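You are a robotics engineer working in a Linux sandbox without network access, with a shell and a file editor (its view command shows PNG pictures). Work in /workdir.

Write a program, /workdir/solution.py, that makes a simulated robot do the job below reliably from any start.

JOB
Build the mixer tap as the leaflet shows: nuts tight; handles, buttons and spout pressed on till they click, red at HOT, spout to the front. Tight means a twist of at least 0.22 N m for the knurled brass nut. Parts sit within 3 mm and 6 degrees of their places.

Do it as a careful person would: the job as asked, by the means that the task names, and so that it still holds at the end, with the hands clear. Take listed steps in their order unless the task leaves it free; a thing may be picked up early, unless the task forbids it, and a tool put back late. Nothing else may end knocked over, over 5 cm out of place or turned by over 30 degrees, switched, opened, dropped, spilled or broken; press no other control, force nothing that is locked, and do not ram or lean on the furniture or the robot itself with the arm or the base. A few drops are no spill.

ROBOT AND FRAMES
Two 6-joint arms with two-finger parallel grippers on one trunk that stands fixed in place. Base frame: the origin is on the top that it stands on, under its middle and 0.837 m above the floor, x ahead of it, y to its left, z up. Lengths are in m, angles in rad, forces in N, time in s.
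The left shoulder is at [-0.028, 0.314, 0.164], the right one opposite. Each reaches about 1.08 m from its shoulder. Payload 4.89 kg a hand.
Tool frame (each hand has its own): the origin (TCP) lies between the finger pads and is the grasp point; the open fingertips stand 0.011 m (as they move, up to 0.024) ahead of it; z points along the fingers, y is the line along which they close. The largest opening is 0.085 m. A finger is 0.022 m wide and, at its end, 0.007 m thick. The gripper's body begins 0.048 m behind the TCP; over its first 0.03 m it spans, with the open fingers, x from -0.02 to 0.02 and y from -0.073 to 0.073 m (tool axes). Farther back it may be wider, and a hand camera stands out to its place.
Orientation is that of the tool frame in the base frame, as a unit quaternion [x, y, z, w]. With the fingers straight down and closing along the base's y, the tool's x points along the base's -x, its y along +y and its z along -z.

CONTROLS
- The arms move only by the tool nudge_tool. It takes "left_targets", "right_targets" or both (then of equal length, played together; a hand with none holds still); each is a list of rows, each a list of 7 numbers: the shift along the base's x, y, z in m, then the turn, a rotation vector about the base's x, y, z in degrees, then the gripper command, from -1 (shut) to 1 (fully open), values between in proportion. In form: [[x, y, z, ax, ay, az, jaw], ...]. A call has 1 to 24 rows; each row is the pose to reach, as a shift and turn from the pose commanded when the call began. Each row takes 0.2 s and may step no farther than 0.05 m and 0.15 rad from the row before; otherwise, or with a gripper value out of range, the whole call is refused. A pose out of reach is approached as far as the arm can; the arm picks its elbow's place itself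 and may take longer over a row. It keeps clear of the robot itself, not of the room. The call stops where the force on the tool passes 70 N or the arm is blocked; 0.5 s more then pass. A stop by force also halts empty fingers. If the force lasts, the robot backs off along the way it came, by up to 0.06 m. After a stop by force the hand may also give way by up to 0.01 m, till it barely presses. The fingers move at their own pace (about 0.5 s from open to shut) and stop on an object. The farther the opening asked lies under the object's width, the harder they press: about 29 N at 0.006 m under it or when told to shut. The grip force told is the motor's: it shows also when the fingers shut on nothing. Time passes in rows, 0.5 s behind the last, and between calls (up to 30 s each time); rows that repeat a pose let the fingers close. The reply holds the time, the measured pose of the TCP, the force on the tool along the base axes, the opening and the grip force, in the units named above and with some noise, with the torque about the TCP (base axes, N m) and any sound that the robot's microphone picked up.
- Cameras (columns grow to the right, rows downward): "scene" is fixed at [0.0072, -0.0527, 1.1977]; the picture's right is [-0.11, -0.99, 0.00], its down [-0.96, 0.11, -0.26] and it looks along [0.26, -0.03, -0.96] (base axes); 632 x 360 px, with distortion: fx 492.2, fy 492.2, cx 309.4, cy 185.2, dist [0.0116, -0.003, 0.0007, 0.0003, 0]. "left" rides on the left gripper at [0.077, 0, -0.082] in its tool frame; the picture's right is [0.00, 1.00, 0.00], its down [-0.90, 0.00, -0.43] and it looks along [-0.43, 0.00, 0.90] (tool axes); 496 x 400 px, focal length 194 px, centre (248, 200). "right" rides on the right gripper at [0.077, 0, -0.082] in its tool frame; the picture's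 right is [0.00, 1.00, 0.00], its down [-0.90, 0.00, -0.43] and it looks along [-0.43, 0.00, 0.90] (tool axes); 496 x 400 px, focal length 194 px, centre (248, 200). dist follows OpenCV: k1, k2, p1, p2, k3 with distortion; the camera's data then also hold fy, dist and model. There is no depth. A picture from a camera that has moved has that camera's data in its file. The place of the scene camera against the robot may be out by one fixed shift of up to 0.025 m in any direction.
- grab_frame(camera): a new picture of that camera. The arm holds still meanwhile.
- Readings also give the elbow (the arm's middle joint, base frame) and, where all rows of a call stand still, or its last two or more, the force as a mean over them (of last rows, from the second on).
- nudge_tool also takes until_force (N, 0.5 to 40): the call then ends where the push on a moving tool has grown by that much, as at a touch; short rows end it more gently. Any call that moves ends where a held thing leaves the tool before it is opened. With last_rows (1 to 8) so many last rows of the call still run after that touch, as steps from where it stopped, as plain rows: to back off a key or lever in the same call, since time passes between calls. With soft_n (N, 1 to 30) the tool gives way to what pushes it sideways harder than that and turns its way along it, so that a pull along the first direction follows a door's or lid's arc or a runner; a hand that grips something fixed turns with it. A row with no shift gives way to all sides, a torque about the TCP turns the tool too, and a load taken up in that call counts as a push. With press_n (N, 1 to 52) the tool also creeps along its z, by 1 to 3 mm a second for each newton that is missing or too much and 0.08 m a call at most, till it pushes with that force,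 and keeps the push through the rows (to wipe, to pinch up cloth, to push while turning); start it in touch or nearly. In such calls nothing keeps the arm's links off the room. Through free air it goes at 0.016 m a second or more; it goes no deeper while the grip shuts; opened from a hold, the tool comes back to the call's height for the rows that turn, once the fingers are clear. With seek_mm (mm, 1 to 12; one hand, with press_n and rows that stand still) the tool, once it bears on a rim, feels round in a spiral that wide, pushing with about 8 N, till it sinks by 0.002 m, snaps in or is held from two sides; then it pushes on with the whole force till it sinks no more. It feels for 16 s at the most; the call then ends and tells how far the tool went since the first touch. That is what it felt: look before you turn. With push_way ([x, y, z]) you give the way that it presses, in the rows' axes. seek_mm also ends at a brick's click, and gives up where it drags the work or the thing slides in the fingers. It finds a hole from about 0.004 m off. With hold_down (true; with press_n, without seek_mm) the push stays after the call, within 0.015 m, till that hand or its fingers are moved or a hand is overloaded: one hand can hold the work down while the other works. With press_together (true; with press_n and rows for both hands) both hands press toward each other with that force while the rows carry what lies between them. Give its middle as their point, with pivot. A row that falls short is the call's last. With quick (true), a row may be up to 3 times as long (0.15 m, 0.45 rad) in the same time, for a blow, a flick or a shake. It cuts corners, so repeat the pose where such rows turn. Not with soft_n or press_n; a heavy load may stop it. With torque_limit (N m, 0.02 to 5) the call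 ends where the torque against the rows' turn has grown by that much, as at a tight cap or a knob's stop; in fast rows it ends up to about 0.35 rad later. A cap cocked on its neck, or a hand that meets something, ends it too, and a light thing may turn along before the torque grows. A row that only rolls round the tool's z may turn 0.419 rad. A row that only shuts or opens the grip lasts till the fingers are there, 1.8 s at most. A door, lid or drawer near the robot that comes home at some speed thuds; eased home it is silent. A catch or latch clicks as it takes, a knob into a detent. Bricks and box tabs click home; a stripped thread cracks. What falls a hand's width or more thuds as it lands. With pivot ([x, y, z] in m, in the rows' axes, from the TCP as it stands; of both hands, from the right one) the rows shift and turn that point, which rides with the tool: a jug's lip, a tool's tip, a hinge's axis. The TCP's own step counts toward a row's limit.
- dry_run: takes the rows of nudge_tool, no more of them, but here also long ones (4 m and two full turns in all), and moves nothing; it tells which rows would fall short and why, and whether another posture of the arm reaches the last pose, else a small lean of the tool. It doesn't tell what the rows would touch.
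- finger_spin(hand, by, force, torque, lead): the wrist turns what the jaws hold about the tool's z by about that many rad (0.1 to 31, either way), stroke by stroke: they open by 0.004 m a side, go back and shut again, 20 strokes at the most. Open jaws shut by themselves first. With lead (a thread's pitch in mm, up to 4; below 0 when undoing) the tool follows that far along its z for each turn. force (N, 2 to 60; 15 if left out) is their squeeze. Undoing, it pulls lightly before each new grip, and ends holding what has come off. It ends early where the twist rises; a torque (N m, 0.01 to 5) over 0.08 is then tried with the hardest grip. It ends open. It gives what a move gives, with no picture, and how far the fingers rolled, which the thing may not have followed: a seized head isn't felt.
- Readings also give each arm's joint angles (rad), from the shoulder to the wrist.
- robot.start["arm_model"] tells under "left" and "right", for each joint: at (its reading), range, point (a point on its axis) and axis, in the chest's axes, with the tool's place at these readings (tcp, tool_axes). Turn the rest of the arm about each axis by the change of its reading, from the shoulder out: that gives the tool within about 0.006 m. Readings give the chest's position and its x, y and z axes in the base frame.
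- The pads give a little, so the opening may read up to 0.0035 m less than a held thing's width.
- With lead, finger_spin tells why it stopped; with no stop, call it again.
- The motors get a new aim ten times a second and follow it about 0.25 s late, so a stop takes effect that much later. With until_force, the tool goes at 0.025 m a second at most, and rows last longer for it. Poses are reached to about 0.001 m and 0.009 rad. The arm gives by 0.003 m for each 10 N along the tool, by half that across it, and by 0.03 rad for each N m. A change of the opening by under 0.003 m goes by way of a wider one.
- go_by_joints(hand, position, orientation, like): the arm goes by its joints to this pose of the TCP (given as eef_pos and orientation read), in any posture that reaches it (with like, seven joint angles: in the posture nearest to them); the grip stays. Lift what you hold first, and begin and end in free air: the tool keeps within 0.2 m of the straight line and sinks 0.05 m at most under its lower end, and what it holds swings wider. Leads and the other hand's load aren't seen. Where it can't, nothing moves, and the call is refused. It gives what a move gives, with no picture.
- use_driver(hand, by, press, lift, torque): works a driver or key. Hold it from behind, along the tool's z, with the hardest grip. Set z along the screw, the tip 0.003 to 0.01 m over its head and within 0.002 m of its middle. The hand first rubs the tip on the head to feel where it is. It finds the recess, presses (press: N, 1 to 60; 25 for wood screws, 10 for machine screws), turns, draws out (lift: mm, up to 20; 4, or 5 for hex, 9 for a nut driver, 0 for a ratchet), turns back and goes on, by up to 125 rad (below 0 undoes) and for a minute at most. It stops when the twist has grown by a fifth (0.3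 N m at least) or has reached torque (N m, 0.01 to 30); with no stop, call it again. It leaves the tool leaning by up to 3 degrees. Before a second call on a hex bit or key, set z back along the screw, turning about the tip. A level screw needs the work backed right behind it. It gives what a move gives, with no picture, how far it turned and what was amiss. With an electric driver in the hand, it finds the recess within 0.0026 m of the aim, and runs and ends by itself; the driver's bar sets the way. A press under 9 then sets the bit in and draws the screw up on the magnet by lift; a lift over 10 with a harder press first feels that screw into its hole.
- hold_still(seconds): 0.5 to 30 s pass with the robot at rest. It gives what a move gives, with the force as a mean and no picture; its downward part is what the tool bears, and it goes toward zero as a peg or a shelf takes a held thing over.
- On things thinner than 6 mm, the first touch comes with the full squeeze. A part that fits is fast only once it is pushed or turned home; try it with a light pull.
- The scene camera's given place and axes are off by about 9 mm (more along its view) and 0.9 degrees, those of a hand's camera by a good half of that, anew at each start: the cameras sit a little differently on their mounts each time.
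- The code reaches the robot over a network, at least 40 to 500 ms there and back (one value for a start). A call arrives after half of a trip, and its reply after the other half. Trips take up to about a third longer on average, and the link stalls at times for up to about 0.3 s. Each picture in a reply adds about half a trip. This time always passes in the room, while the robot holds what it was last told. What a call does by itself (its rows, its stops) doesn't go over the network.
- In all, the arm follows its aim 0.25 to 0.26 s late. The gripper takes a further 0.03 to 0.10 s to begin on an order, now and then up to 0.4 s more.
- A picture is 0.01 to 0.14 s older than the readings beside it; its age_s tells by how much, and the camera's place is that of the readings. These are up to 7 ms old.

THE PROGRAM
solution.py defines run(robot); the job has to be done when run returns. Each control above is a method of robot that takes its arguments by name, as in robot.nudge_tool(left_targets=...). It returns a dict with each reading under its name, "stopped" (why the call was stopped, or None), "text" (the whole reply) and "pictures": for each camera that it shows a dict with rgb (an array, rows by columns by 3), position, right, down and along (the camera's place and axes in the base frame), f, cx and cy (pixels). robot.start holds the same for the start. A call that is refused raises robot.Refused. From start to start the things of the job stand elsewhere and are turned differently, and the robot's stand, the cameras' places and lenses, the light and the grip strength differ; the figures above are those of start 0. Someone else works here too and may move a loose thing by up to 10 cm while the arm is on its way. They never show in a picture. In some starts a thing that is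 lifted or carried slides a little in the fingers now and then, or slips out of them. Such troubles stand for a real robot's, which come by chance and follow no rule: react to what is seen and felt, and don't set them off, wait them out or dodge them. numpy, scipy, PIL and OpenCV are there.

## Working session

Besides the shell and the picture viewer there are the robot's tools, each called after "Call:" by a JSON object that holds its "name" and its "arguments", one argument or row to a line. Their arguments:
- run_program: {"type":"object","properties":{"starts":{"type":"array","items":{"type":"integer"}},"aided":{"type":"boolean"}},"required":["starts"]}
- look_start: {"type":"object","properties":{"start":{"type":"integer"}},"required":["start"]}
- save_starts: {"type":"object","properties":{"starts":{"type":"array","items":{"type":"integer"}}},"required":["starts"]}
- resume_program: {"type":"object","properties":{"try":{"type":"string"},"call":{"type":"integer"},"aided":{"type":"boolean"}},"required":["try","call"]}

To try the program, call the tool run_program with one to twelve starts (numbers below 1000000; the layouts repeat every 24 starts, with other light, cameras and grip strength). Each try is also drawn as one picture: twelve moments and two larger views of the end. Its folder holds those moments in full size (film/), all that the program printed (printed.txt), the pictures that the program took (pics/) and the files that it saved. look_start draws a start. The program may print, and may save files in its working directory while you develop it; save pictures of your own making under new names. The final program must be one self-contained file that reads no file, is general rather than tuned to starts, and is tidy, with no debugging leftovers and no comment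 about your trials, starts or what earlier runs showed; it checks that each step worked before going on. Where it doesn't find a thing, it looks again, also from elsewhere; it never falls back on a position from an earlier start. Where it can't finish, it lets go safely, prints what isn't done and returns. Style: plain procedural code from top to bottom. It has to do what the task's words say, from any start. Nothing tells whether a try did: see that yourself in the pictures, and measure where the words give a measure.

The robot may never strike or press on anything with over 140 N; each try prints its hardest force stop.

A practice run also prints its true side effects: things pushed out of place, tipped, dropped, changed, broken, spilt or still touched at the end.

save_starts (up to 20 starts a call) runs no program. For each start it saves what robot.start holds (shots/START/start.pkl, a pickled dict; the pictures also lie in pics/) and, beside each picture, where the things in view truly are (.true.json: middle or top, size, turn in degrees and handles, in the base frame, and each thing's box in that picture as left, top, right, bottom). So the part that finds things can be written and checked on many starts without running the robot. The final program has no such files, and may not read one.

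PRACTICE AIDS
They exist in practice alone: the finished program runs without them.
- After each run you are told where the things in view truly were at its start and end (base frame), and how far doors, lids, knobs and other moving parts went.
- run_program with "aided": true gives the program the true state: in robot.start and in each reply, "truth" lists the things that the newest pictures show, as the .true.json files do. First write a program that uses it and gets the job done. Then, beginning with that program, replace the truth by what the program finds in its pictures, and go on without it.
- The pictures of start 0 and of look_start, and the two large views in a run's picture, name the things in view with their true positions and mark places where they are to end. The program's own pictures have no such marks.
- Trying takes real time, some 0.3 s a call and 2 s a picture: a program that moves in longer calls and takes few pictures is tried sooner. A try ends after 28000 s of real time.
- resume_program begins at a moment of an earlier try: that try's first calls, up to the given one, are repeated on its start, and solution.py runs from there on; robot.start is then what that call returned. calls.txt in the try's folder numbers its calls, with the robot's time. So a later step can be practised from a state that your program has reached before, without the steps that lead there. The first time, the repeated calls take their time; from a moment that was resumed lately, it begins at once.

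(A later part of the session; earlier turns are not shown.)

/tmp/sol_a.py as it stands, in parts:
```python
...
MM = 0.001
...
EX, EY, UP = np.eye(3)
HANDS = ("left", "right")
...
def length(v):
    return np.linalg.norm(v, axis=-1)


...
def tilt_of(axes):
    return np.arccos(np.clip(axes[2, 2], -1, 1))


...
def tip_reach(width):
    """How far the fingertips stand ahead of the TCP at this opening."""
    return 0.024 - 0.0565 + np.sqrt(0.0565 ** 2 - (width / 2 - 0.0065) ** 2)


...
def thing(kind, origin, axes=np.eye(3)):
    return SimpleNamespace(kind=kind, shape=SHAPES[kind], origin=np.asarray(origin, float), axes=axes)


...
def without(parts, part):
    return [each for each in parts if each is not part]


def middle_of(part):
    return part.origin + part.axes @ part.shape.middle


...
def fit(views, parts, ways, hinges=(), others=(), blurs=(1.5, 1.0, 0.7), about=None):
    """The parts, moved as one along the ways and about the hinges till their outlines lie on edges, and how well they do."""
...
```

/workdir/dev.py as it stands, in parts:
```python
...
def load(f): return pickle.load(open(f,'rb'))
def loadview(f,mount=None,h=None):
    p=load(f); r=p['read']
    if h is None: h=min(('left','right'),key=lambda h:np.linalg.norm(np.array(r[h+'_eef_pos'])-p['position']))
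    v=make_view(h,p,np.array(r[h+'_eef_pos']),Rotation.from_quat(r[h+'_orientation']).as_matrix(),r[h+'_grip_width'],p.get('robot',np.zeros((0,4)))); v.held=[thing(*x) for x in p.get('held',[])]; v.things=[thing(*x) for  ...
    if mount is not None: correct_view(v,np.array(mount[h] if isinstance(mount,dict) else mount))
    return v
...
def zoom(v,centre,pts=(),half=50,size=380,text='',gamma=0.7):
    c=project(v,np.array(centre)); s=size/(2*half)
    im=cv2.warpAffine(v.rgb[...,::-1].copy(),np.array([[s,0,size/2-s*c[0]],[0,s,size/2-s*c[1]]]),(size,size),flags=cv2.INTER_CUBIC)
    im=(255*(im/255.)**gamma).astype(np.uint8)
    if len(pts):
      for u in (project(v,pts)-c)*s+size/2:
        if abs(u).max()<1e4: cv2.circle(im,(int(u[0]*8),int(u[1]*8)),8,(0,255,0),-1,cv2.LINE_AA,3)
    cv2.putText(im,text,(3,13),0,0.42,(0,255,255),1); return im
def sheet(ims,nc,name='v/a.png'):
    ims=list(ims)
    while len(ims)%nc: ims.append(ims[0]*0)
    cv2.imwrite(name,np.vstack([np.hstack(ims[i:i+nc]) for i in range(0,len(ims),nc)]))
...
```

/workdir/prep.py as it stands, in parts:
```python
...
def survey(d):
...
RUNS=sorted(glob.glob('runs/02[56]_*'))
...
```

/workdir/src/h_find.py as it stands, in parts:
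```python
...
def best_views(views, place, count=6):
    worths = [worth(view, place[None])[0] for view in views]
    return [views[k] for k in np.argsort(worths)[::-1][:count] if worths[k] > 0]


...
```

```bash
cd /workdir && cat src/j_grip.py src/k_steps.py src/z_run.py
```

```text
# ---------------------------------------------------------------- choosing a grip

# For each kind (mm): its width in the fingers, how near to its foot they may come, and the top of the band that they can hold.
GRIPS = {kind: np.array(measures) * MM for kind, measures in {
    "seal": (18, 3.3, 6), "cartridge": (17.8, 12.5, 26), "riser": (15, 55, 100), "nut": (35.4, 3, 15), "cover": (44, 5, 19),
    "handle": (37, 9, 22), "red button": (17.6, 2.5, 9), "blue button": (17.6, 2.5, 9), "spring": (24, 30, 60),
    "collar": (28, 2.5, 10), "spout": (16, 52, 85)}.items()}
ENOUGH_ROOM, LEAST_ROOM, RELEASE = 0.005, 0.002, 0.009


def grip_poses(kind, lean, ahead, rise, step=15):
    """Tool poses in a part's frame, from each side that it allows; the fingertips' middle is ahead of its axis by so much."""
    width, low, _ = GRIPS[kind]
    sides = np.array({"handle": (45, 135, 225, 315), "spout": (0, 180, 90, 270)}.get(kind, range(0, 360, step))) * DEG
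    tools = pointing(sides, lean)
    tips = heading(sides) * ahead * np.sign(lean) + UP * (low + rise + PAD_HALF_WIDTH * abs(np.sin(lean)))
    return tips - tools[..., 2] * tip_reach(width), tools


def grips_for(part):
    """The ways to hold a part as (drawback, lean, ahead, rise), best first; the drawback counts against the room round the hand."""
    width, low, top = GRIPS[part.kind]
    axis, tilt, grips = np.arange(low, top, 0.2 * MM)[:, None] * UP, tilt_of(part.axes), []
    leans = np.array([0, 7, 15, 25, 35, 45, 60, 75, 90, 110, 135, 180]) * DEG
    for lean, ahead, rise in itertools.product([*leans, *-leans[1:-1]], (0, 0.0035, 0.007), (0, 0.003, 0.012)):
        tcps, tools = grip_poses(part.kind, lean, ahead, rise)
        on_pad = (axis - tcps[0]) @ tools[0]
        held = ((abs(on_pad[:, 0]) < PAD_HALF_WIDTH) & (on_pad[:, 2] < tip_reach(width))).sum() * 0.2 * MM / min(top - low, 0.012)
        slant = abs(abs(lean) - tilt) if tilt > 1 else abs(lean)
        if held > 0.4 and (lean or not ahead) and abs(abs(lean) - tilt) < 62 * DEG:
            grips.append((0.003 * slant * (3 if part.kind == "handle" else 1) + 0.0003 * (lean < 0) + 0.002 * (1 - min(held, 1))
                          + 0.05 * (ahead + rise), lean, ahead, rise))
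    return sorted(grips)


def room_for(hand, joints, width, parts):
    """For each posture, the room round the hand and the arm; -1 where it meets the robot."""
    return np.where(robot_gap(hand, joints, width, PARKED[other(hand)]) > 0, scene_gap(hand, joints, width, parts), -1)


def obstacles(handled):
    """All things; those being handled are known best, so the hand may come nearer to them."""
    shrunk = [thing(part.kind, part.origin, part.axes) for part in handled]
    for part in shrunk:
        part.shape = SimpleNamespace(**{**vars(part.shape), "balls": part.shape.balls - [0, 0, 0, 0.003]})
    return [part for part in things() if not any(part is each for each in handled)] + shrunk


def approaches(hand, part, poses, width, parts, height):
    """These grips on a part, each with the arm's posture and the least room on the way straight down from this much higher."""
    axes = frame_about(part.axes[:, 2]) if is_round(part) else part.axes
    tcps, tools, rises = part.origin + poses[0] @ axes.T, axes @ poses[1], np.array([0, 0.01, 0.025, *np.linspace(0.045, height, 3)])
    joints = joints_for(hand, tcps[:, None] + rises[:, None] * UP, np.repeat(tools[:, None], len(rises), 1))
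    fair = (abs(np.diff(joints, axis=1)) < 0.6).all((1, 2)) & (abs(tools[:, 2, 1]) < 0.18) & (tools[:, 2, 2] < -0.45)
    rooms = np.where(fair, 2 * ENOUGH_ROOM, -1.0)
    for k in range(len(rises)):
        clear = rooms > LEAST_ROOM
        if clear.any():
            rooms[clear] = np.minimum(rooms[clear], room_for(hand, joints[clear, k], width, parts))
    return SimpleNamespace(tcps=tcps, tools=tools, joints=np.nan_to_num(joints[:, 0]), rooms=np.where(rooms > LEAST_ROOM, rooms, -1))


def stack_under(place):
    return [part for part in now.tap[1:] if length(level(part.origin - place)) < 0.02]


def top_over(place):
    """The height of what stands at a place."""
    return max([place[2]] + [part.origin[2] + part.shape.height for part in stack_under(place)])


def plan_move(part, goal):
    """The hand, opening and tool poses with the most room for taking a part up and putting it at a goal; None if there are none."""
    width, best, least = GRIPS[part.kind][0], None, -0.1
    at_part, at_goal = obstacles([part]), without(obstacles(stack_under(goal.origin)), part)
    drop = max(0.08, top_over(goal.origin) + 0.03 - goal.origin[2])
    for (drawback, *grip), hand, spare in itertools.product(grips_for(part), (now.busy, other(now.busy)), (0.014, 0.008)):
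        drawback += 0.0005 * (hand != now.busy) + 0.0015 * (spare < 0.01)
        if ENOUGH_ROOM - drawback <= least or abs(abs(grip[0]) - tilt_of(goal.axes)) > 62 * DEG:
            continue
        poses = grip_poses(part.kind, *grip)
        takes = approaches(hand, part, poses, width + spare, at_part, 0.08)
        if takes.rooms.max() - drawback <= least:
            continue
        puts = approaches(hand, shifted(goal, 0.002 * UP), poses, width + RELEASE, at_goal, drop)
        rooms = np.minimum(takes.rooms[:, None], puts.rooms)
        if part.kind == "spout":
            rooms = np.where(np.eye(4), rooms - [0, 0.0005, 0.003, 0.003], -1)
        rolls = abs(takes.joints[:, 5:] - puts.joints[:, 5]) + abs(takes.joints[:, 5:] - joints_of(hand)[5])
        merits = 5 * np.minimum(rooms, ENOUGH_ROOM) + takes.rooms[:, None] + puts.rooms - 0.0005 * rolls
        i, j = np.unravel_index(merits.argmax(), merits.shape)
        if min(rooms[i, j], ENOUGH_ROOM) - drawback > least:
            least = min(rooms[i, j], ENOUGH_ROOM) - drawback
            best = SimpleNamespace(part=part, goal=goal, hand=hand, opening=width + spare, merit=least, grip=grip, room=rooms[i, j],
                                   tcp=takes.tcps[i], tool=takes.tools[i], last_tool=puts.tools[j])
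    return best


def free_spots(part):
    """Clear, flat places between the tray and the tap or on the tray, the roomier and nearer first."""
    corners = now.tray.origin + (now.tray.shape.slab * [[1, 1, 0], [-1, 1, 0], [-1, -1, 0], [1, -1, 0]]) @ now.tray.axes.T
    hull = cv2.convexHull(np.float32([*corners, now.tap[0].origin])[:, :2].copy())
    spots = np.array([cell for cell in CELLS[::4, ::4].reshape(-1, 3) if cv2.pointPolygonTest(hull, tuple(cell[:2]), True) > 0.02])
    balls = balls_of(without(things(), part))
    gaps = cdist(spots[:, :2], balls[:, :2]) - balls[:, 3]
    merits = np.minimum(gaps.min(1), 0.045) + 0.3 * np.minimum(gaps[:, balls[:, 2] > 0.02].min(1), 0.1) - 0.03 * length(spots - part.origin)
    merits[(gaps.min(1) < 0.024) | on_slab(now.tap[0], spots) | (room_gap(spots + 0.1 * UP) < 0.08)] = -1
    chosen = []
    for k in np.argsort(-merits):
        if merits[k] > -1 and len(chosen) < 4 and all(length(level(spots[k] - spot)) > 0.05 for spot in chosen):
            chosen.append(spots[k] + ground_height(spots[k]) * UP)
    return chosen


def plan_standing(part, spots):
    return next(filter(None, (plan_move(part, thing(part.kind, spot)) for spot in spots)), None)


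def plan_relay(part):
    """A move that stands an awkward part on a free spot, or else lays it there so that it can be stood up next."""
    spots, tilt = free_spots(part), tilt_of(part.axes)
    plan = plan_standing(part, spots)
    for spot, yaw in itertools.product(spots if tilt > 1 else [], np.arange(0, 360, 45) * DEG):
        if not plan:
            lying = resting(part.kind, tilt if tilt < 2 else np.pi / 2, yaw)
            lying = shifted(lying, spot - level(middle_of(lying)))
            plan = plan_standing(lying, [spot]) and plan_move(part, lying)
    return plan


def plan_turning(nut):
    """The hand and the tool poses round a nut's foot, clockwise, of the longest stroke that there is room for."""
    best, most, parts = None, 0, obstacles(stack_under(nut.origin)[:1] + [nut])
    for lean, hand in itertools.product(np.array([0, 27, 35, -27, -35]) * DEG, (now.busy, other(now.busy))):
        ease = 1 - 0.3 * abs(lean) - 0.1 * (hand != now.busy)
        if 11 * ease > most:
            tcps, tools = grip_poses("nut", lean, 0.004, 0, step=10)
            ways = approaches(hand, nut, (tcps[::-1], tools[::-1]), GRIPS["nut"][0] + RELEASE, parts, top_over(nut.origin) - 0.03)
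            roomy = ways.rooms > 0.0035
            onward = roomy & np.roll(roomy, -1) & (abs(np.roll(ways.joints, -1, 0) - ways.joints) < 0.45).all(1)
            counts = np.array([np.append(np.roll(onward, -first), False).argmin() for first in range(36)])
            first, count = counts.argmax(), counts.max()
            if count >= 4 and min(count, 11) * ease > most:
                stroke = (first + max(count - 12, 0) // 2 + np.arange(min(count, 12) + 1)) % 36
                most, best = min(count, 11) * ease, (hand, ways.tcps[stroke] - nut.origin, ways.tools[stroke])
    if not best:
        raise Trouble("there is no room to turn the nut")
    return best


# ---------------------------------------------------------------- taking and setting down

def look_closer(hand, plan):
    """The part as the hand sees it from over its place."""
    view, others = view_from(hand, plan.tcp, plan.tool), without(things(), plan.part)
    hinges = [] if is_round(plan.part) and tilt_of(plan.part.axes) < 0.1 else [UP]
    (part,), score = fit([view], slide([view], [plan.part], [EX, EY], 0.004, others), [EX, EY], hinges, others)
    now.loose = without(now.loose, plan.part)
    if score < 0.85 * LEAST_LIKENESS[part.kind][0] or colour_match([view], part) < 0.15 * LEAST_LIKENESS[part.kind][1]:
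        look_round(middle_of(part))
        raise Trouble(f"the {part.kind} is not where it was")
    now.loose.append(part)
    return part


def take(plan):
    hand, width = plan.hand, GRIPS[plan.part.kind][0]
    now.jaw[hand] = plan.opening
    part = look_closer(hand, plan)
    spin = part.axes @ plan.part.axes.T
    tcp, tool = part.origin + spin @ (plan.tcp - plan.part.origin), spin @ plan.tool
    straight(hand, tcp * [1, 1, 0] + now.aim[hand][0] * UP, tool)
    come_down(hand, np.zeros(3), [tcp + above * UP for above in (0.012, 0.005, 0)])
    set_jaw(hand, 0)
    if not -0.0045 < width_of(hand) - width < 0.0035:
        let_go(hand, plan.opening)
        look_round(middle_of(part))
        raise Trouble(f"the fingers did not get the {part.kind}")
    tcp, held_tool = pose_of(hand)
    load = shifted(part, -held_tool.T @ tcp, held_tool.T)
    load = shifted(load, np.zeros(3), turn(turn_between(load.axes, tool.T @ part.axes) * [1, 0, 1]), tip_reach(width) * UP)
    now.loose, now.held_width = without(now.loose, part), width_of(hand)
    now.load = shifted(load, -load.origin * EY)
    straight(hand, now.aim[hand][0] + 0.02 * UP, step=0.005)


def let_go(hand, opening):
    now.load = None
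    set_jaw(hand, opening)
    lift_clear(hand)


def tool_for(goal, tool):
    """The tool's axes, near to these, in which it holds its load as the goal stands."""
    tool = turn(np.cross(tool @ now.load.axes[:, 2], goal.axes[:, 2])) @ tool
    if not is_round(goal):
        x = goal.axes.T @ tool @ now.load.axes[:, 0]
        tool = turn(-goal.axes[:, 2] * wrap(bearing(x), np.pi / 2)) @ tool
    return tool


def refit_load(view):
    """Follows the held part where it sits otherwise in the fingers than was thought."""
    (held,), view.held = view.held, []
    ways = [unit(np.cross(view.tool[:, 1], UP))]
    hinges = [view.tool[:, 1]] * bool(held.shape.height > 0.04) + [held.axes[:, 2]] * (held.kind == "spout")
    (part,), score = fit([view], slide([view], [held], ways, 0.002), ways, hinges, about=view.tcp + view.tool[:, 2] * 0.015)
    view.held = [part]
    now.load = shifted(part, -view.tool.T @ view.tcp, view.tool.T)
    return score


def set_down(plan):
    """Puts the load on a free spot and looks how it has come to rest."""
    hand, goal = plan.hand, plan.goal
    tool = tool_for(goal, plan.last_tool)
    go(hand, goal.origin - tool @ now.load.origin, tool)
    come_down(hand, now.load.origin, [goal.origin + 0.012 * UP])
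    bring(hand, now.load.origin, goal.origin - 0.008 * UP, step=0.0012, until_force=2.5)
    now.loose.append(goal)
    let_go(hand, GRIPS[goal.kind][0] + 0.014)
    look_round(middle_of(goal))


# ---------------------------------------------------------------- the job

HOT, MIDDLE, COLD = 1, 2, 3
STEPS = [("seal", HOT), ("seal", MIDDLE), ("seal", COLD), ("cartridge", HOT), ("cartridge", COLD), ("riser", MIDDLE),
         ("nut", HOT), ("nut", COLD), ("nut", MIDDLE), ("cover", HOT), ("cover", COLD), ("handle", HOT), ("handle", COLD),
         ("red button", HOT), ("blue button", COLD), ("spring", MIDDLE), ("collar", MIDDLE), ("spout", MIDDLE)]
# For each kind, the height of its foot (mm): where its fit gets close, where the fingers let go of it, and where it ends.
SEATS = {kind: np.array(heights) * MM for kind, heights in {
    "seal": (56, 52.7, 42), "cartridge": (56, 48, 48), "riser": (56, 48, 48), "nut": (63, 53, 48.5), "cover": (70, 46, 46),
    "handle": (100.5, 82, 82), "red button": (111, 105, 105), "blue button": (111, 105, 105), "spring": (150, 63.5, 63.5),
    "collar": (150, 123.5, 123.5), "spout": (150, 134, 134)}.items()}
CLICKING = ("handle", "red button", "blue button", "spout")
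DOWN = [0, 0, -1]


def seat_of(kind, station):
    axes = now.tap[0].axes @ turn(UP * -np.pi / 2 * (kind == "spout"))
    return thing(kind, level(now.tap[station].origin) + SEATS[kind][1] * UP, axes)


def fetch(kind, station):
    """Takes up a part of this kind in a grip that it can be fitted from, setting it down elsewhere first if need be."""
    for _ in range(4):
        if not loose(kind):
            survey()
        direct = [part for part in loose(kind) if tilt_of(part.axes) < 4 * DEG or kind == "spout"]
        plan = max(filter(None, (plan_move(part, seat_of(kind, station)) for part in direct)), key=lambda plan: plan.merit, default=None)
        if plan:
            take(plan)
            return plan
        plan = next(filter(None, map(plan_relay, loose(kind))), None)
        if not plan:
            break
        take(plan)
        set_down(plan)
    raise Trouble(f"no {kind} can be got hold of")


def guide_at(view, station):
    """The tallest part at a station, as this view shows it."""
    stack = stack_under(now.tap[station].origin)
    guide = max(stack, key=lambda part: part.origin[2] + part.shape.height)
    others = without(now.tap, guide)
    if guide.kind == "riser":
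        (seen,), score = fit([view], [guide], [], [EX, EY], others, (3, 1.5, 1, 0.7), guide.origin)
    else:
        (seen,), score = fit([view], [guide], [EX, EY], [], others)
    return seen if score > 0.35 else guide


def sight_station(hand, tool, kind, station):
    """Looks past the load at its station, and gives the part there that is to guide it."""
    for _ in range(2):
        place = now.tap[station].origin
        foot = level(place) + (top_over(place) + 0.02) * UP - 0.03 * unit(level(tool[:, 0]))
        view = view_from(hand, foot - tool @ now.load.origin, tool)
        refit_load(view)
        if refit_tap([view]):
            return guide_at(view, station)
        look_round(now.tap[0].origin)
    raise Trouble("the tap is not where it was")


def lower_onto(hand, guide, station):
    """Lowers the load along its guide till it is seated."""
    kind, socket = now.load.kind, level(now.tap[station].origin)
    close, seated, _ = SEATS[kind]
    top = top_over(socket)

    def foot_at(height):
        along = guide.origin + guide.axes[:, 2] * (height - guide.origin[2])
        return (along + socket + height * UP) / 2 if kind == "nut" and height < 0.075 else along

    def gap():
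        return held_part(hand).origin[2] - seated

    come_down(hand, now.load.origin, [foot_at(top + above) for above in (0.014, 0.008, 0.003)])
    free = close > top - 0.01 or all(bring(hand, now.load.origin, foot_at(close + above), step=0.003, until_force=3) for above in (0.007, 0.003))
    for goal, step in ((close - 0.004, 0.001), (seated + 0.005, 0.003), (seated - 0.003, 0.001)):
        height = held_part(hand).origin[2]
        if free and height > goal:
            free = straight(hand, now.aim[hand][0] + foot_at(goal) - foot_at(height), step=step, until_force=3)
    if gap() > 0.002:
        stay(hand, 2, press_n=8, seek_mm=4, push_way=DOWN)
    for force in (12, 20) if kind in CLICKING and gap() < SEATS[kind][0] - seated - 0.002 else ():
        if not now.clicked:
            stay(hand, 6, press_n=force, push_way=DOWN)
    if gap() > 0.002:
        raise Trouble(f"the {kind} does not go down to its seat")


def fit_part(kind, station):
    plan = fetch(kind, station)
    hand, now.clicked = plan.hand, False
    guide = sight_station(hand, plan.last_tool, kind, station)
    seat = seat_of(kind, station)
    tool = tool_for(seat, plan.last_tool)
    go(hand, level(guide.origin) + top_over(seat.origin) * UP - tool @ now.load.origin, tool)
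    lower_onto(hand, guide, station)
    seat.origin = level(held_part(hand).origin + seat.origin) / 2 + SEATS[kind][1 if kind == "nut" else 2] * UP
    now.tap.append(seat)
    let_go(hand, GRIPS[kind][0] + RELEASE)
    check_seated(hand, seat)


def check_seated(hand, part):
    view = take_view(hand)
    refit_tap([view])


def tighten(station):
    """Turns the nut down stroke by stroke till it holds the twist."""
    nut = stack_under(now.tap[station].origin)[-1]
    hand, tcps, tools = plan_turning(nut)
    opening = GRIPS["nut"][0] + RELEASE
    now.jaw[hand] = opening
    refit_tap([view_from(hand, nut.origin + tcps[0], tools[0])])
    foot = level(now.tap[station].origin) + nut.origin * UP
    come_down(hand, np.zeros(3), [foot + tcps[0] + above * UP for above in (0.015, 0.006, 0)])
    foot += now.aim[hand][0] - foot - tcps[0]
    sweep, turned = (len(tcps) - 1) * 10 * DEG, 0.0

    def arc(start, end, step, sink=0.0):
        angles = np.linspace(start, end, int(np.ceil(abs(end - start) / step)) + 1)[1:]
        return [(foot + turn(-UP * angle) @ tcps[0] - UP * sink * (angle - start), turn(-UP * angle) @ tools[0]) for angle in angles]

    def angle_now():
        return -turn_between(tools[0], pose_of(hand)[1])[2]

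    pitch, snug = 0.0015 / (2 * np.pi), False
    while turned < 12 * np.pi:
        set_jaw(hand, 0)
        if abs(width_of(hand) - GRIPS["nut"][0]) > 0.004:
            let_go(hand, opening)
            raise Trouble("the fingers did not get the nut")
        if snug:
            play(hand, arc(0, min(sweep, 50 * DEG), 3 * DEG), torque_limit=0.33)
        else:
            play(hand, arc(0, sweep, 8 * DEG, pitch), torque_limit=0.15)
        twist, angle = now.reading[hand + "_torque"][2], angle_now()
        force = level(np.array(now.reading[hand + "_wrist_force"]))
        foot += -UP * pitch * angle * (foot[2] > SEATS["nut"][2]) + force * 0.0001 * (length(force) > 4)
        turned += angle
        set_jaw(hand, opening)
        if snug and twist > 0.26:
            break
        snug = angle < sweep - 6 * DEG or twist > 0.12
        play(hand, arc(angle, 0, 8 * DEG))
    now.tap = without(now.tap, nut) + [thing("nut", level(now.tap[station].origin) + SEATS["nut"][2] * UP)]
    lift_clear(hand)
    take_view(hand)


def begin(robot):
    now.robot, now.reading, now.busy, now.load, now.clicked = robot, robot.start, None, None, False
    now.aim = {hand: pose_of(hand) for hand in HANDS}
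    now.jaw = {hand: FULL_OPENING for hand in HANDS}
    now.mount = {hand: np.zeros(6) for hand in HANDS}
    now.tray, now.tap, now.loose, now.tint = None, [], [], {}
    now.floor, now.leaflet = 0.14, leaflet_block(np.array([0.49, -0.2, 0]), 0.7)


def recover():
    hand = now.busy
    if now.load and width_of(hand) < now.held_width * 0.5:
        now.load = None
        now.jaw[hand] = 0.05
        lift_clear(hand)
        look_round(level(pose_of(hand)[0]))
    lift_clear(hand)
    if now.load:
        raise SystemError("stuck with a load")


def persist(step, *arguments):
    for attempt in range(4):
        try:
            return step(*arguments)
        except Trouble as trouble:
            last = trouble
            log("TROUBLE", trouble)
            recover()
    raise last


def run(robot):
    begin(robot)
    try:
        persist(survey)
        for kind, station in STEPS:
            persist(fit_part, kind, station)
            if kind == "nut":
                persist(tighten, station)
        park(now.busy)
    except (Trouble, SystemError) as trouble:
        print("Not done:", kind, station, trouble)
```

```bash
cd /workdir && cat devtail.py; cat lg.sh par.sh; cat flow.py
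```

```text
# ---- development only
import pickle, time as _time
np.set_printoptions(precision=4, suppress=True, linewidth=200)
_D = dict(n=0, calls=0, t0=_time.time())
def log(*a):
    with open('log.txt', 'a') as f: print('[%d %.0fs]' % (_D['calls'], now.reading['clock']), *a, file=f)
_call = call
def call(name, **kw):
    r = _call(name, **kw); _D['calls'] += 1; _D['last'] = r
    h = kw.get('hand') or kw.get('camera') or ('left' if 'left_targets' in kw else 'right')
    if name == 'grab_frame': return r
    opt = {k: v for k, v in kw.items() if not k.endswith('_targets')}
    extra = {k: str(v)[:260] for k, v in r.items() if not k.startswith(('left_', 'right_', 'chest', 'head ', 'left joints', 'right joints')) and k not in ('text', 'clock', 'truth', 'pictures') and v is not None}
    if 'stopped' in extra: extra['stopped'] = extra['stopped'].replace("the force on the tool changed by as much as was asked; the commanded pose now lies on the row's line, as far along as the tool got", 'touch')
    if 'reach' in r['text'] or name == 'dry_run': extra['text'] = ' | '.join(l for l in r['text'].split('\n') if 'reach' in l)[:300]
    R = now.reading
    log('   .', name[:5], h, len(kw.get(h + '_targets', [])), opt or '', np.round(np.array(R[h + '_eef_pos']) * 1000, 1), 'F', R[h + '_wrist_force'], 'w', R[h + '_grip_width'], 'T %.2f' % R[h + '_torque'][2] if 'torque_limit' in kw else '', extra or '')
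    return r
_take_view = take_view
def take_view(hand):
    v = _take_view(hand); r = _D['last']; _D['n'] += 1
    d = dict(r['pictures'][hand]); d['truth'] = r.get('truth'); d['read'] = {k: x for k, x in now.reading.items() if k not in ('pictures', 'truth')}
    d['mount'] = now.mount[hand]; d['robot'] = v.robot; d['held'] = [(p.kind, p.origin, p.axes) for p in v.held]
    d['things'] = [(p.kind, p.origin, p.axes) for p in things()]
    v.name = f"s{_D['n']:03d}_{hand}"; v.truth = d['truth']
    pickle.dump(d, open(v.name + '.pkl', 'wb')); log('   view', v.name)
    return v
_KIND={'orange seal':'seal','valve cartridge':'cartridge','bell cover':'cover','riser pipe':'riser','coil spring':'spring','black collar':'collar','knurled brass nut':'nut','cross handle':'handle','swan neck':'spout','mixer body':'plate'}
def _mm(v): return np.round(np.array(v) / MM, 1)
def _truth(p):
    T = [t for t in _D.get('truth') or [] if _KIND.get(t['name'], t['name']) == p.kind]
    if not T: return ''
    t = min(T, key=lambda t: length(middle_of(p) - t['centre']))
    return 'TRUTH-est %s tilt %s yaw %s' % (_mm(t['centre'] - middle_of(p)), t['tilt'], t['yaw'])
def _wrap(name, before=None, after=None):
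    f = globals()[name]
    def g(*a, **k):
        m = before(*a, **k) if before else None
        r = f(*a, **k)
        if after: after(r, m, *a, **k)
        return r
    globals()[name] = g
_wrap('take_view', after=lambda r, m, h: _D.update(truth=r.truth))
_wrap('fit_part', before=lambda k, s: log('=====', k, s))
_wrap('tighten', before=lambda s: log('===== tighten', s))
_wrap('look_round', before=lambda p: log('LOOK ROUND', _mm(p)))
_wrap('survey', before=lambda: log('SURVEY'), after=lambda r, m: log('mount', now.mount))
_wrap('take_stock', after=lambda r, m, v: log('stock', [(p.kind, *np.round(middle_of(p) / MM).astype(int).tolist(), int(tilt_of(p.axes) / DEG)) for p in now.loose + now.tap[:1]], 'missing', [k for k in RESTS if missing(k)]))
_wrap('take', before=lambda p: log('plan', p.part.kind, p.hand, 'lean %.0f' % (p.grip[0] / DEG), p.grip[1:], 'room %.1f' % (p.room / MM), 'open %.0f' % (p.opening / MM), 'tilt %.0f' % (tilt_of(p.part.axes) / DEG), _mm(p.part.origin), '->', _mm(p.goal.origin)), after=lambda r, m, p: log('load', _mm(now.load.origin), now.load.axes[:, 2]))
_wrap('fit', after=lambda r, m, *a, **k: _D.update(score=r[1]))
_wrap('colour_match', after=lambda r, m, v, p: len(v) == 1 and log('  colour %.2f score %.2f' % (r, _D['score']), p.kind))
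_wrap('look_closer', after=lambda r, m, h, p: log('closer', _mm(r.origin - p.part.origin), _truth(r)))
_wrap('refit_load', before=lambda v: now.load, after=lambda r, m, v: log('refit_load score %.2f' % r, _mm(now.load.origin - m.origin), 'turn', np.round(turn_between(m.axes, now.load.axes) / DEG, 1), _truth(v.held[0])))
_wrap('refit_tap', before=lambda v: now.tap[0], after=lambda r, m, v: log('refit_tap %.2f' % _D['score'], _mm(now.tap[0].origin - m.origin), '%.2f' % (turn_between(m.axes, now.tap[0].axes)[2] / DEG), [_truth(p) for p in now.tap[-1:] if p.kind != 'socket']))
_wrap('guide_at', after=lambda r, m, v, s: log('guide %.2f' % _D['score'], r.kind, 'top-socket', _mm(level(r.origin + r.axes[:, 2] * r.shape.height - now.tap[s].origin)), _truth(r)))
_wrap('lower_onto', after=lambda r, m, h, g, s: log('seated foot', _mm(held_part(h).origin - level(now.tap[s].origin)), 'clicked', now.clicked))
_wrap('plan_turning', after=lambda r, m, n: log('turning', r[0], 'lean %.0f' % (np.arcsin(-r[2][0][2, 0]) / DEG), len(r[1]) * 10 - 10))
_run = run
def run(robot):
    import traceback
    try: _run(robot); log('END')
    except Exception: log(traceback.format_exc()); print('CRASH')
#!/bin/bash
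# ./lg.sh run start [from-pattern] : condensed log
grep -v '   \. \|   view\|stock' runs/$1_start$2/log.txt | cut -c1-${3:-200}
#!/bin/bash
# ./par.sh script N
export OMP_NUM_THREADS=1 OPENBLAS_NUM_THREADS=1
python3 $1 "range(0,$2,2)" $3 > /tmp/a.txt 2>&1 & python3 $1 "range(1,$2,2)" $3 > /tmp/b.txt 2>&1; wait; cat /tmp/a.txt /tmp/b.txt
# whole flow on a kinematic stand-in with stubbed vision:  python3 flow.py "range(0,14)"
import sys,pickle,time,glob,os
G={}; exec(compile(open('solution.py').read(),'solution.py','exec'),G); globals().update({k:v for k,v in G.items() if k!='__name__'})
RUNS=sorted(glob.glob('runs/02[56]_*')); load=lambda f:pickle.load(open(f,'rb'))
class Fake:
    def __init__(s,start): s.r={k:v for k,v in start.items() if k not in('pictures','truth')}; s.start=dict(s.r); s.t=0; s.calls=0; s.turn=0; s.w=0
    def grab_frame(s,camera):
        tcp,tool=pose_of(camera); A=tool@np.array([[0,1,0],[-.9,0,-.43],[-.43,0,.9]]).T
        return dict(pictures={camera:dict(rgb=np.zeros((400,496,3),np.uint8),right=A[:,0],down=A[:,1],along=A[:,2],position=tcp+tool@[.077,0,-.082],f=193.5,cx=248,cy=200)})
    def nudge_tool(s,**kw):
        h='left' if 'left_targets' in kw else 'right'; rows=np.array(kw[h+'_targets']); assert len(rows)<=24
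        d=np.diff(np.vstack([np.zeros(7),rows]),axis=0); assert length(d[:,:3]).max()<=0.05 and length(d[:,3:6]).max()*DEG<=0.15,(length(d[:,:3]).max(),length(d[:,3:6]).max()*DEG)
        s.r=dict(s.r); s.r['stopped']=None; s.r['heard']=None; s.r['text']=''; s.r[h+'_torque']=[0,0,0]; row=rows[-1].copy()
        if 'torque_limit' in kw:
            s.turn+=abs(row[5])
            if s.turn>1080: row=rows[0].copy(); s.r['stopped']='torque'; s.r[h+'_torque']=[0,0,kw['torque_limit']]; s.turn*=kw['torque_limit']<0.2
        p=np.array(s.r[h+'_eef_pos'])+row[:3]; R=turn(row[3:6]*DEG)@Rotation.from_quat(s.r[h+'_orientation']).as_matrix()
        if now.load and kw.get('until_force',9)<=3 and row[2]<0:
            f=p+R@now.load.origin; z=SEATS[now.load.kind][1] if stack_under(f) else -1
            if f[2]<z: p[2]+=z-f[2]; s.r['stopped']='touch'; s.r['heard']='snap'
        q=joints_for(h,p,R); assert not np.isnan(q[0]),(p,R)
        s.r[h+'_eef_pos']=p; s.r[h+'_orientation']=Rotation.from_matrix(R).as_quat(); s.r[h+'_joint angles']=np.insert(q,2,0)
        w=(rows[-1,6]+1)/2*0.085; s.r[h+'_grip_width']=w if w>0.001 else s.w
        s.t+=0.7+(max(len(rows)*.2,length(rows[-1,:3])/0.025) if 'until_force' in kw else len(rows)*.2); s.calls+=1; s.r['clock']=s.t; return s.r
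G['fit']=lambda v,p,*a,**k:(p,0.8); G['slide']=lambda v,p,*a,**k:p; G['sureness']=lambda *a:1.3; G['take_stock']=lambda v:None
G['colour_match']=lambda *a:0.8
G['pickle']=SimpleNamespace(dump=lambda *a:0); G['open']=lambda f,m:open(f'/tmp/flow{os.getpid()}.txt' if f=='log.txt' else '/dev/null',m)
_t,_n=G['take'],G['tighten']
def tk(p): F.w=GRIPS[p.part.kind][0]; _t(p)
def tn(s): F.w=0.035; _n(s)
G['take'],G['tighten']=tk,tn
for i in eval(sys.argv[1]):
    X=load(f'cache/things{i}.pk'); n=int(RUNS[i].split('start')[1])%24; F=Fake(load(f'shots/{n}/start.pkl')); t0=time.time()
    def sv():
        if now.tap: return
        G['look_over']('right'); G['look_over']('left'); now.leaflet=X[-1]; P=[thing(*x) for x in X[:-1]]; now.tray,now.tap,now.loose=P[0],P[1:5],P[5:]; now.floor=TRAVEL_FLOOR
    G['survey']=sv; lf=f'/tmp/flow{os.getpid()}.txt'; open(lf,'w'); G['run'](F); L=open(lf).read(); os.rename(lf,f'/tmp/flow_{i}.txt')
    print(i,n,'sim %d calls %d cpu %d'%(F.t,F.calls,time.time()-t0),len(now.tap)-4,[l[-70:] for l in L.split('\n') if 'TROUBLE' in l][:6],L[L.index('Traceback'):][-900:] if 'Traceback' in L else '',flush=True)
```

```bash
cd /workdir && cat dev.py prep.py; ls runs | tail -22; ls runs/029_start2 | head -60; ls cache
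```

```text
import glob,pickle,sys,time,re,os
exec(''.join(open(f).read() for f in sorted(glob.glob('src/[a-z]_*.py'))))
np.set_printoptions(suppress=True,linewidth=200,precision=2)
def load(f): return pickle.load(open(f,'rb'))
def loadview(f,mount=None,h=None):
    p=load(f); r=p['read']
    if h is None: h=min(('left','right'),key=lambda h:np.linalg.norm(np.array(r[h+'_eef_pos'])-p['position']))
    v=make_view(h,p,np.array(r[h+'_eef_pos']),Rotation.from_quat(r[h+'_orientation']).as_matrix(),r[h+'_grip_width'],p.get('robot',np.zeros((0,4)))); v.held=[thing(*x) for x in p.get('held',[])]; v.things=[thing(*x) for x in p.get('things',[])]; v.truth=p.get('truth'); v.hand=h; v.rgb=p['rgb']; v.read=r; v.name=f
    if mount is not None: correct_view(v,np.array(mount[h] if isinstance(mount,dict) else mount))
    return v
M0={'left':[3.78,-1.43,-7.17,0.17,0.08,0.06],'right':[1.28,-6.94,6.25,0.14,-0.39,-0.24]}
M2={'left':[-3.91,-1.59,-14.57,-0.25,0.32,0.32],'right':[1.43,-5.34,14.43,-0.25,0.02,0.18]}
def V(run,n,m=M0): return loadview(glob.glob(f'runs/{run}*/s{n:03d}*')[0],m)
def zoom(v,centre,pts=(),half=50,size=380,text='',gamma=0.7):
    c=project(v,np.array(centre)); s=size/(2*half)
    im=cv2.warpAffine(v.rgb[...,::-1].copy(),np.array([[s,0,size/2-s*c[0]],[0,s,size/2-s*c[1]]]),(size,size),flags=cv2.INTER_CUBIC)
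    im=(255*(im/255.)**gamma).astype(np.uint8)
    if len(pts):
      for u in (project(v,pts)-c)*s+size/2:
        if abs(u).max()<1e4: cv2.circle(im,(int(u[0]*8),int(u[1]*8)),8,(0,255,0),-1,cv2.LINE_AA,3)
    cv2.putText(im,text,(3,13),0,0.42,(0,255,255),1); return im
def sheet(ims,nc,name='v/a.png'):
    ims=list(ims)
    while len(ims)%nc: ims.append(ims[0]*0)
    cv2.imwrite(name,np.vstack([np.hstack(ims[i:i+nc]) for i in range(0,len(ims),nc)]))
def Rz(deg): return turn(UP*deg*DEG)
from dev import *
# calibrate all surveys, cache mounts + truth
KIND={'orange seal':'seal','valve cartridge':'cartridge','bell cover':'cover','riser pipe':'riser','coil spring':'spring','black collar':'collar','knurled brass nut':'nut','cross handle':'handle','red button':'red button','blue button':'blue button','swan neck':'spout','mixer body':'plate'}
def truth_of(vs):
    T=[]
    for v in vs:
        for t in v.truth or []:
            k=KIND.get(t['name'],t['name'])
            if not any(u['kind']==k and length(np.array(u['centre'])-t['centre'])<0.004 for u in T): T.append(dict(t,kind=k))
    return T
def survey(d):
    vs=[loadview(f) for f in sorted(glob.glob(d+'/s0*.pkl'))[:17]]
    c=f'cache/{d.split("/")[-1]}.pk'
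    if not os.path.exists(c):
        out={}
        for h in HANDS: out[h]=calibrate([v for v in vs if v.hand==h])
        pickle.dump(out,open(c,'wb'))
    out=load(c)
    for v in vs: correct_view(v,out[v.hand][0])
    return vs,out,truth_of(vs)
RUNS=sorted(glob.glob('runs/02[56]_*'))
if __name__=='__main__':
    for d in RUNS:
        t=time.time(); vs,out,T=survey(d)
        print(d[5:],*[(out[h][0],round(float(out[h][1]),2),len(out[h][2])) for h in HANDS],len(T),'%.1fs'%(time.time()-t))
026_start241
026_start242
026_start245
026_start246
026_start248
026_start250
026_start252
026_start253
026_start255
026_start256
026_start260
026_start262
027_start0
027_start2
027_start3
027_start4
028_start0
028_start2
028_start4
029_start0
029_start2
030_start0
calls.txt
film
film.png
log.txt
pics
printed.txt
s001_right.pkl
s002_right.pkl
s003_right.pkl
s004_right.pkl
s005_right.pkl
s006_right.pkl
s007_right.pkl
s008_right.pkl
s009_right.pkl
s010_right.pkl
s011_left.pkl
s012_left.pkl
s013_left.pkl
s014_left.pkl
s015_left.pkl
s016_left.pkl
s017_left.pkl
s018_left.pkl
s019_left.pkl
s020_left.pkl
s021_left.pkl
s022_left.pkl
s023_left.pkl
s024_left.pkl
s025_left.pkl
s026_right.pkl
s027_right.pkl
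s028_right.pkl
s029_left.pkl
s030_left.pkl
s031_right.pkl
s032_right.pkl
s033_right.pkl
s034_right.pkl
s035_right.pkl
s036_right.pkl
s037_right.pkl
s038_right.pkl
solution.py
025_start240.pk
025_start247.pk
026_start241.pk
026_start242.pk
026_start245.pk
026_start246.pk
026_start248.pk
026_start250.pk
026_start252.pk
026_start253.pk
026_start255.pk
026_start256.pk
026_start260.pk
026_start262.pk
det0.pk
det1.pk
det10.pk
det12.pk
det2.pk
det3.pk
det4.pk
det5.pk
det6.pk
det8.pk
things0.pk
things1.pk
things10.pk
things11.pk
things12.pk
things13.pk
things2.pk
things3.pk
things4.pk
things5.pk
things6.pk
things7.pk
things8.pk
things9.pk
```

```bash
cd /workdir && ./lg.sh 029 2 220 | tail -50
```

```text
[39 76s]   colour 0.01 score 0.46 nut
[39 76s]   colour 0.11 score 0.22 cartridge
[39 76s] mount {'left': array([ -4.0386,  -0.7639, -14.466 ,  -0.1382,   0.3334,   0.4245]), 'right': array([ 1.1311, -5.6343, 14.5277, -0.3196,  0.0471,  0.2294])}
[39 76s] ===== seal 1
[39 76s] plan seal left lean 0 [0, 0] room 5.4 open 32 tilt 0 [ 231.3 -342.8   19. ] -> [ 402.7 -212.9   52.7]
[41 108s]   colour 0.50 score 0.86 seal
[41 108s] closer [ 0.3 -1.3  0. ] TRUTH-est [0.4 1.2 0. ] tilt 0 yaw -87.0
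[47 118s] load [ 0.   0.  27.2] [-0.001 -0.    -1.   ]
[50 121s] refit_load score 0.76 [-1.7  0.  -0. ] turn [ 0. -0. -0.] TRUTH-est [0.9 2.6 1.1] tilt 0 yaw -70.0
[50 121s] refit_tap 0.74 [ 0.4 -0.6  0. ] -0.19 []
[50 121s] guide 0.68 socket top-socket [-0.3 -0.1  0. ] 
[56 138s] seated foot [ 0.5 -1.9 53.1] clicked False
[59 141s] refit_tap 0.78 [0.1 0.2 0. ] 0.15 ['TRUTH-est [0.7 2.2 0. ] tilt 0 yaw -71.0']
[59 141s] ===== seal 2
[59 141s] plan seal left lean 7 [0.007, 0] room 5.9 open 32 tilt 0 [ 234.7 -402.7   19. ] -> [ 421.6 -139.6   52.7]
[61 145s]   colour 0.54 score 0.89 seal
[61 145s] closer [ 0.6 -0.9  0. ] TRUTH-est [-0.2  0.7  0. ] tilt 0 yaw -87.0
[67 155s] load [ 7.9  0.  28.1] [-0.1236 -0.     -0.9923]
[70 159s] refit_load score 0.57 [-1.5  0.   0.2] turn [0. 0. 0.] TRUTH-est [0.2 2.2 0.1] tilt 1 yaw -72.0
[70 159s] refit_tap 0.77 [-0.1 -0.2 -0. ] -0.25 ['TRUTH-est [1.1 2.3 0. ] tilt 0 yaw -71.0']
[70 159s] guide 0.72 socket top-socket [-0.1 -0.5  0. ] 
[76 169s] seated foot [-0.2 -1.  52.7] clicked False
[79 171s] refit_tap 0.78 [ 0.1 -0.1 -0. ] 0.04 ['TRUTH-est [ 0.5  2.4 -0. ] tilt 0 yaw -69.0']
[79 171s] ===== seal 3
[79 171s] plan seal left lean 7 [0.0035, 0] room 6.0 open 32 tilt 0 [ 238.  -462.7   19. ] -> [440.4 -66.2  52.7]
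[81 175s]   colour 0.65 score 0.88 seal
[81 175s] closer [ 0.4 -0.9  0. ] TRUTH-est [-0.4  0.6  0. ] tilt 0 yaw -87.0
[88 187s] LOOK ROUND [ 238.4 -463.6   22. ]
[100 217s]   colour 0.54 score 0.60 spout
[100 217s] TROUBLE the fingers did not get the seal
[100 217s] ===== seal 3
[100 217s] plan seal left lean 7 [0.0035, 0] room 6.0 open 32 tilt 0 [ 238.1 -464.5   19. ] -> [440.4 -66.2  52.7]
[105 237s]   colour 0.69 score 0.89 seal
[105 237s] closer [ 0.1 -0.8  0. ] TRUTH-est [-0.2  1.3  0. ] tilt 0 yaw -87.0
[112 254s] LOOK ROUND [ 238.2 -465.3   22. ]
[124 284s]   colour 0.50 score 0.58 spout
[124 284s] TROUBLE the fingers did not get the seal
[124 284s] ===== seal 3
[124 284s] plan seal right lean 7 [0, 0] room 6.4 open 32 tilt 0 [ 239.9 -465.5   19. ] -> [440.4 -66.2  52.7]
[126 290s]   colour 0.50 score 0.88 seal
[126 290s] closer [-0.2 -0.4  0. ] TRUTH-est [0.3 0.8 0. ] tilt 0 yaw -83.0
[130 297s] TROUBLE something is in the way of the hand
[131 298s] ===== seal 3
[131 298s] plan seal right lean 7 [0, 0] room 6.4 open 32 tilt 0 [ 239.7 -465.8   19. ] -> [440.4 -66.2  52.7]
[133 300s]   colour 0.56 score 0.88 seal
[133 300s] closer [ 0.1 -0.1  0. ] TRUTH-est [0.2 0.9 0. ] tilt 0 yaw -83.0
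[140 312s] LOOK ROUND [ 239.8 -465.9   22. ]
[147 323s]   colour 0.55 score 0.53 spout
[147 323s] TROUBLE the fingers did not get the seal
[147 323s] END
```

```bash
cd /workdir && cat > t22.py <<'EOF'
from prep import *
for i,d in enumerate(RUNS):
    vs,out,T=survey(d); X=load(f'cache/things{i}.pk'); P=[thing(*x) for x in X[:-1]]
    row=[]
    for h in HANDS:
        E=[]
        for p in P:
            if p.kind in('seal','red button','blue button','nut','cartridge') and tilt_of(p.axes)<0.02:
                near=best_views([v for v in vs if v.hand==h],middle_of(p),5)
                if len(near)<3: continue
                (q,),s=fit(near,[p],[EX,EY,UP],[],without(P,p))
                t=[t for t in T if t['kind']==p.kind]
                if not t: continue
                t=min(t,key=lambda t:length(middle_of(q)-t['centre']))
                e=(t['centre']-middle_of(q))/MM
                if length(e)<5: E.append(e)
        E=np.array(E); row+=[h,len(E),E.mean(0),E.std(0)]
    print(d[-3:],*row,flush=True)
EOF
python3 t22.py
```

```text
240 left 7 [-0.99 -0.56 -1.22] [0.32 1.26 2.03] right 9 [ 0.09  0.44 -0.23] [0.29 0.34 0.6 ]
247 left 5 [ 0.08 -0.38  0.44] [0.55 0.67 1.17] right 8 [-0.13 -0.2   0.88] [0.27 0.21 1.44]
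241 left 8 [ 0.72 -0.8   0.19] [0.52 0.64 1.14] right 9 [ 0.07 -0.52  0.28] [0.41 0.18 0.95]
242 left 5 [-0.51  0.02 -1.02] [0.77 1.8  2.  ] right 9 [ 0.51  0.14 -0.53] [0.26 0.31 0.42]
245 left 7 [-1.38 -0.79 -1.05] [0.28 0.85 0.97] right 8 [-0.96  0.29 -0.22] [0.13 0.19 0.52]
246 left 8 [-0.9   0.38 -0.48] [0.46 0.94 1.23] right 9 [-0.24 -0.04  0.33] [0.32 0.37 1.13]
248 left 8 [ 0.35 -0.41  0.31] [0.62 0.51 0.89] right 7 [-0.04 -0.69 -0.37] [0.34 0.15 0.34]
250 left 7 [ 0.2   0.39 -1.27] [0.49 1.09 1.68] right 9 [ 0.31 -0.22 -0.26] [0.5  0.31 1.04]
252 left 6 [-1.33 -0.35 -0.54] [0.6  0.88 2.56] right 8 [-0.42  0.3   0.01] [0.29 0.32 1.29]
253 left 8 [-0.97 -0.18 -0.39] [0.43 0.89 1.11] right 8 [-0.17  0.43 -0.47] [0.29 0.34 0.2 ]
255 left 4 [-1.19 -0.33 -0.48] [0.48 1.03 2.11] right 8 [ 0.05  0.44 -0.51] [0.19 0.11 0.68]
256 left 9 [-0.88  0.07 -0.98] [0.44 0.59 1.2 ] right 9 [0.01 0.31 0.13] [0.22 0.18 0.96]
260 left 7 [-1.43  0.66 -0.44] [0.46 0.62 0.99] right 8 [-0.41  0.45 -0.29] [0.27 0.32 0.53]
262 left 7 [-0.9   0.51 -1.34] [0.37 1.31 2.14] right 8 [-0.51  0.61  0.49] [0.49 0.3  1.42]
```

```bash
cd /workdir && cat > t23.py <<'EOF'
from dev import *
ims=[]
for n in (12,18,19,20,21,28):
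    f=glob.glob(f'runs/029_start2/s{n:03d}*')[0]; p=load(f); v=loadview(f,p['mount'])
    w=v.width; t=tip_reach(w)
    c=np.array([(x,s*(w/2+dy),t+dz) for x in (-0.011,0.011) for s in (1,-1) for dy,dz in ((0,0),(0.007,0),(0,-0.038))])
    ims.append(zoom(v,v.tcp+v.tool@np.array([0,0,0.008]),v.tcp+c@v.tool.T,half=110 if w>0.06 else 55,size=500,text=f'{n} w{w:.4f} age {p.get("age_s")}',gamma=0.5))
sheet(ims,3)
EOF
python3 t23.py
```

```text
(no output)
```

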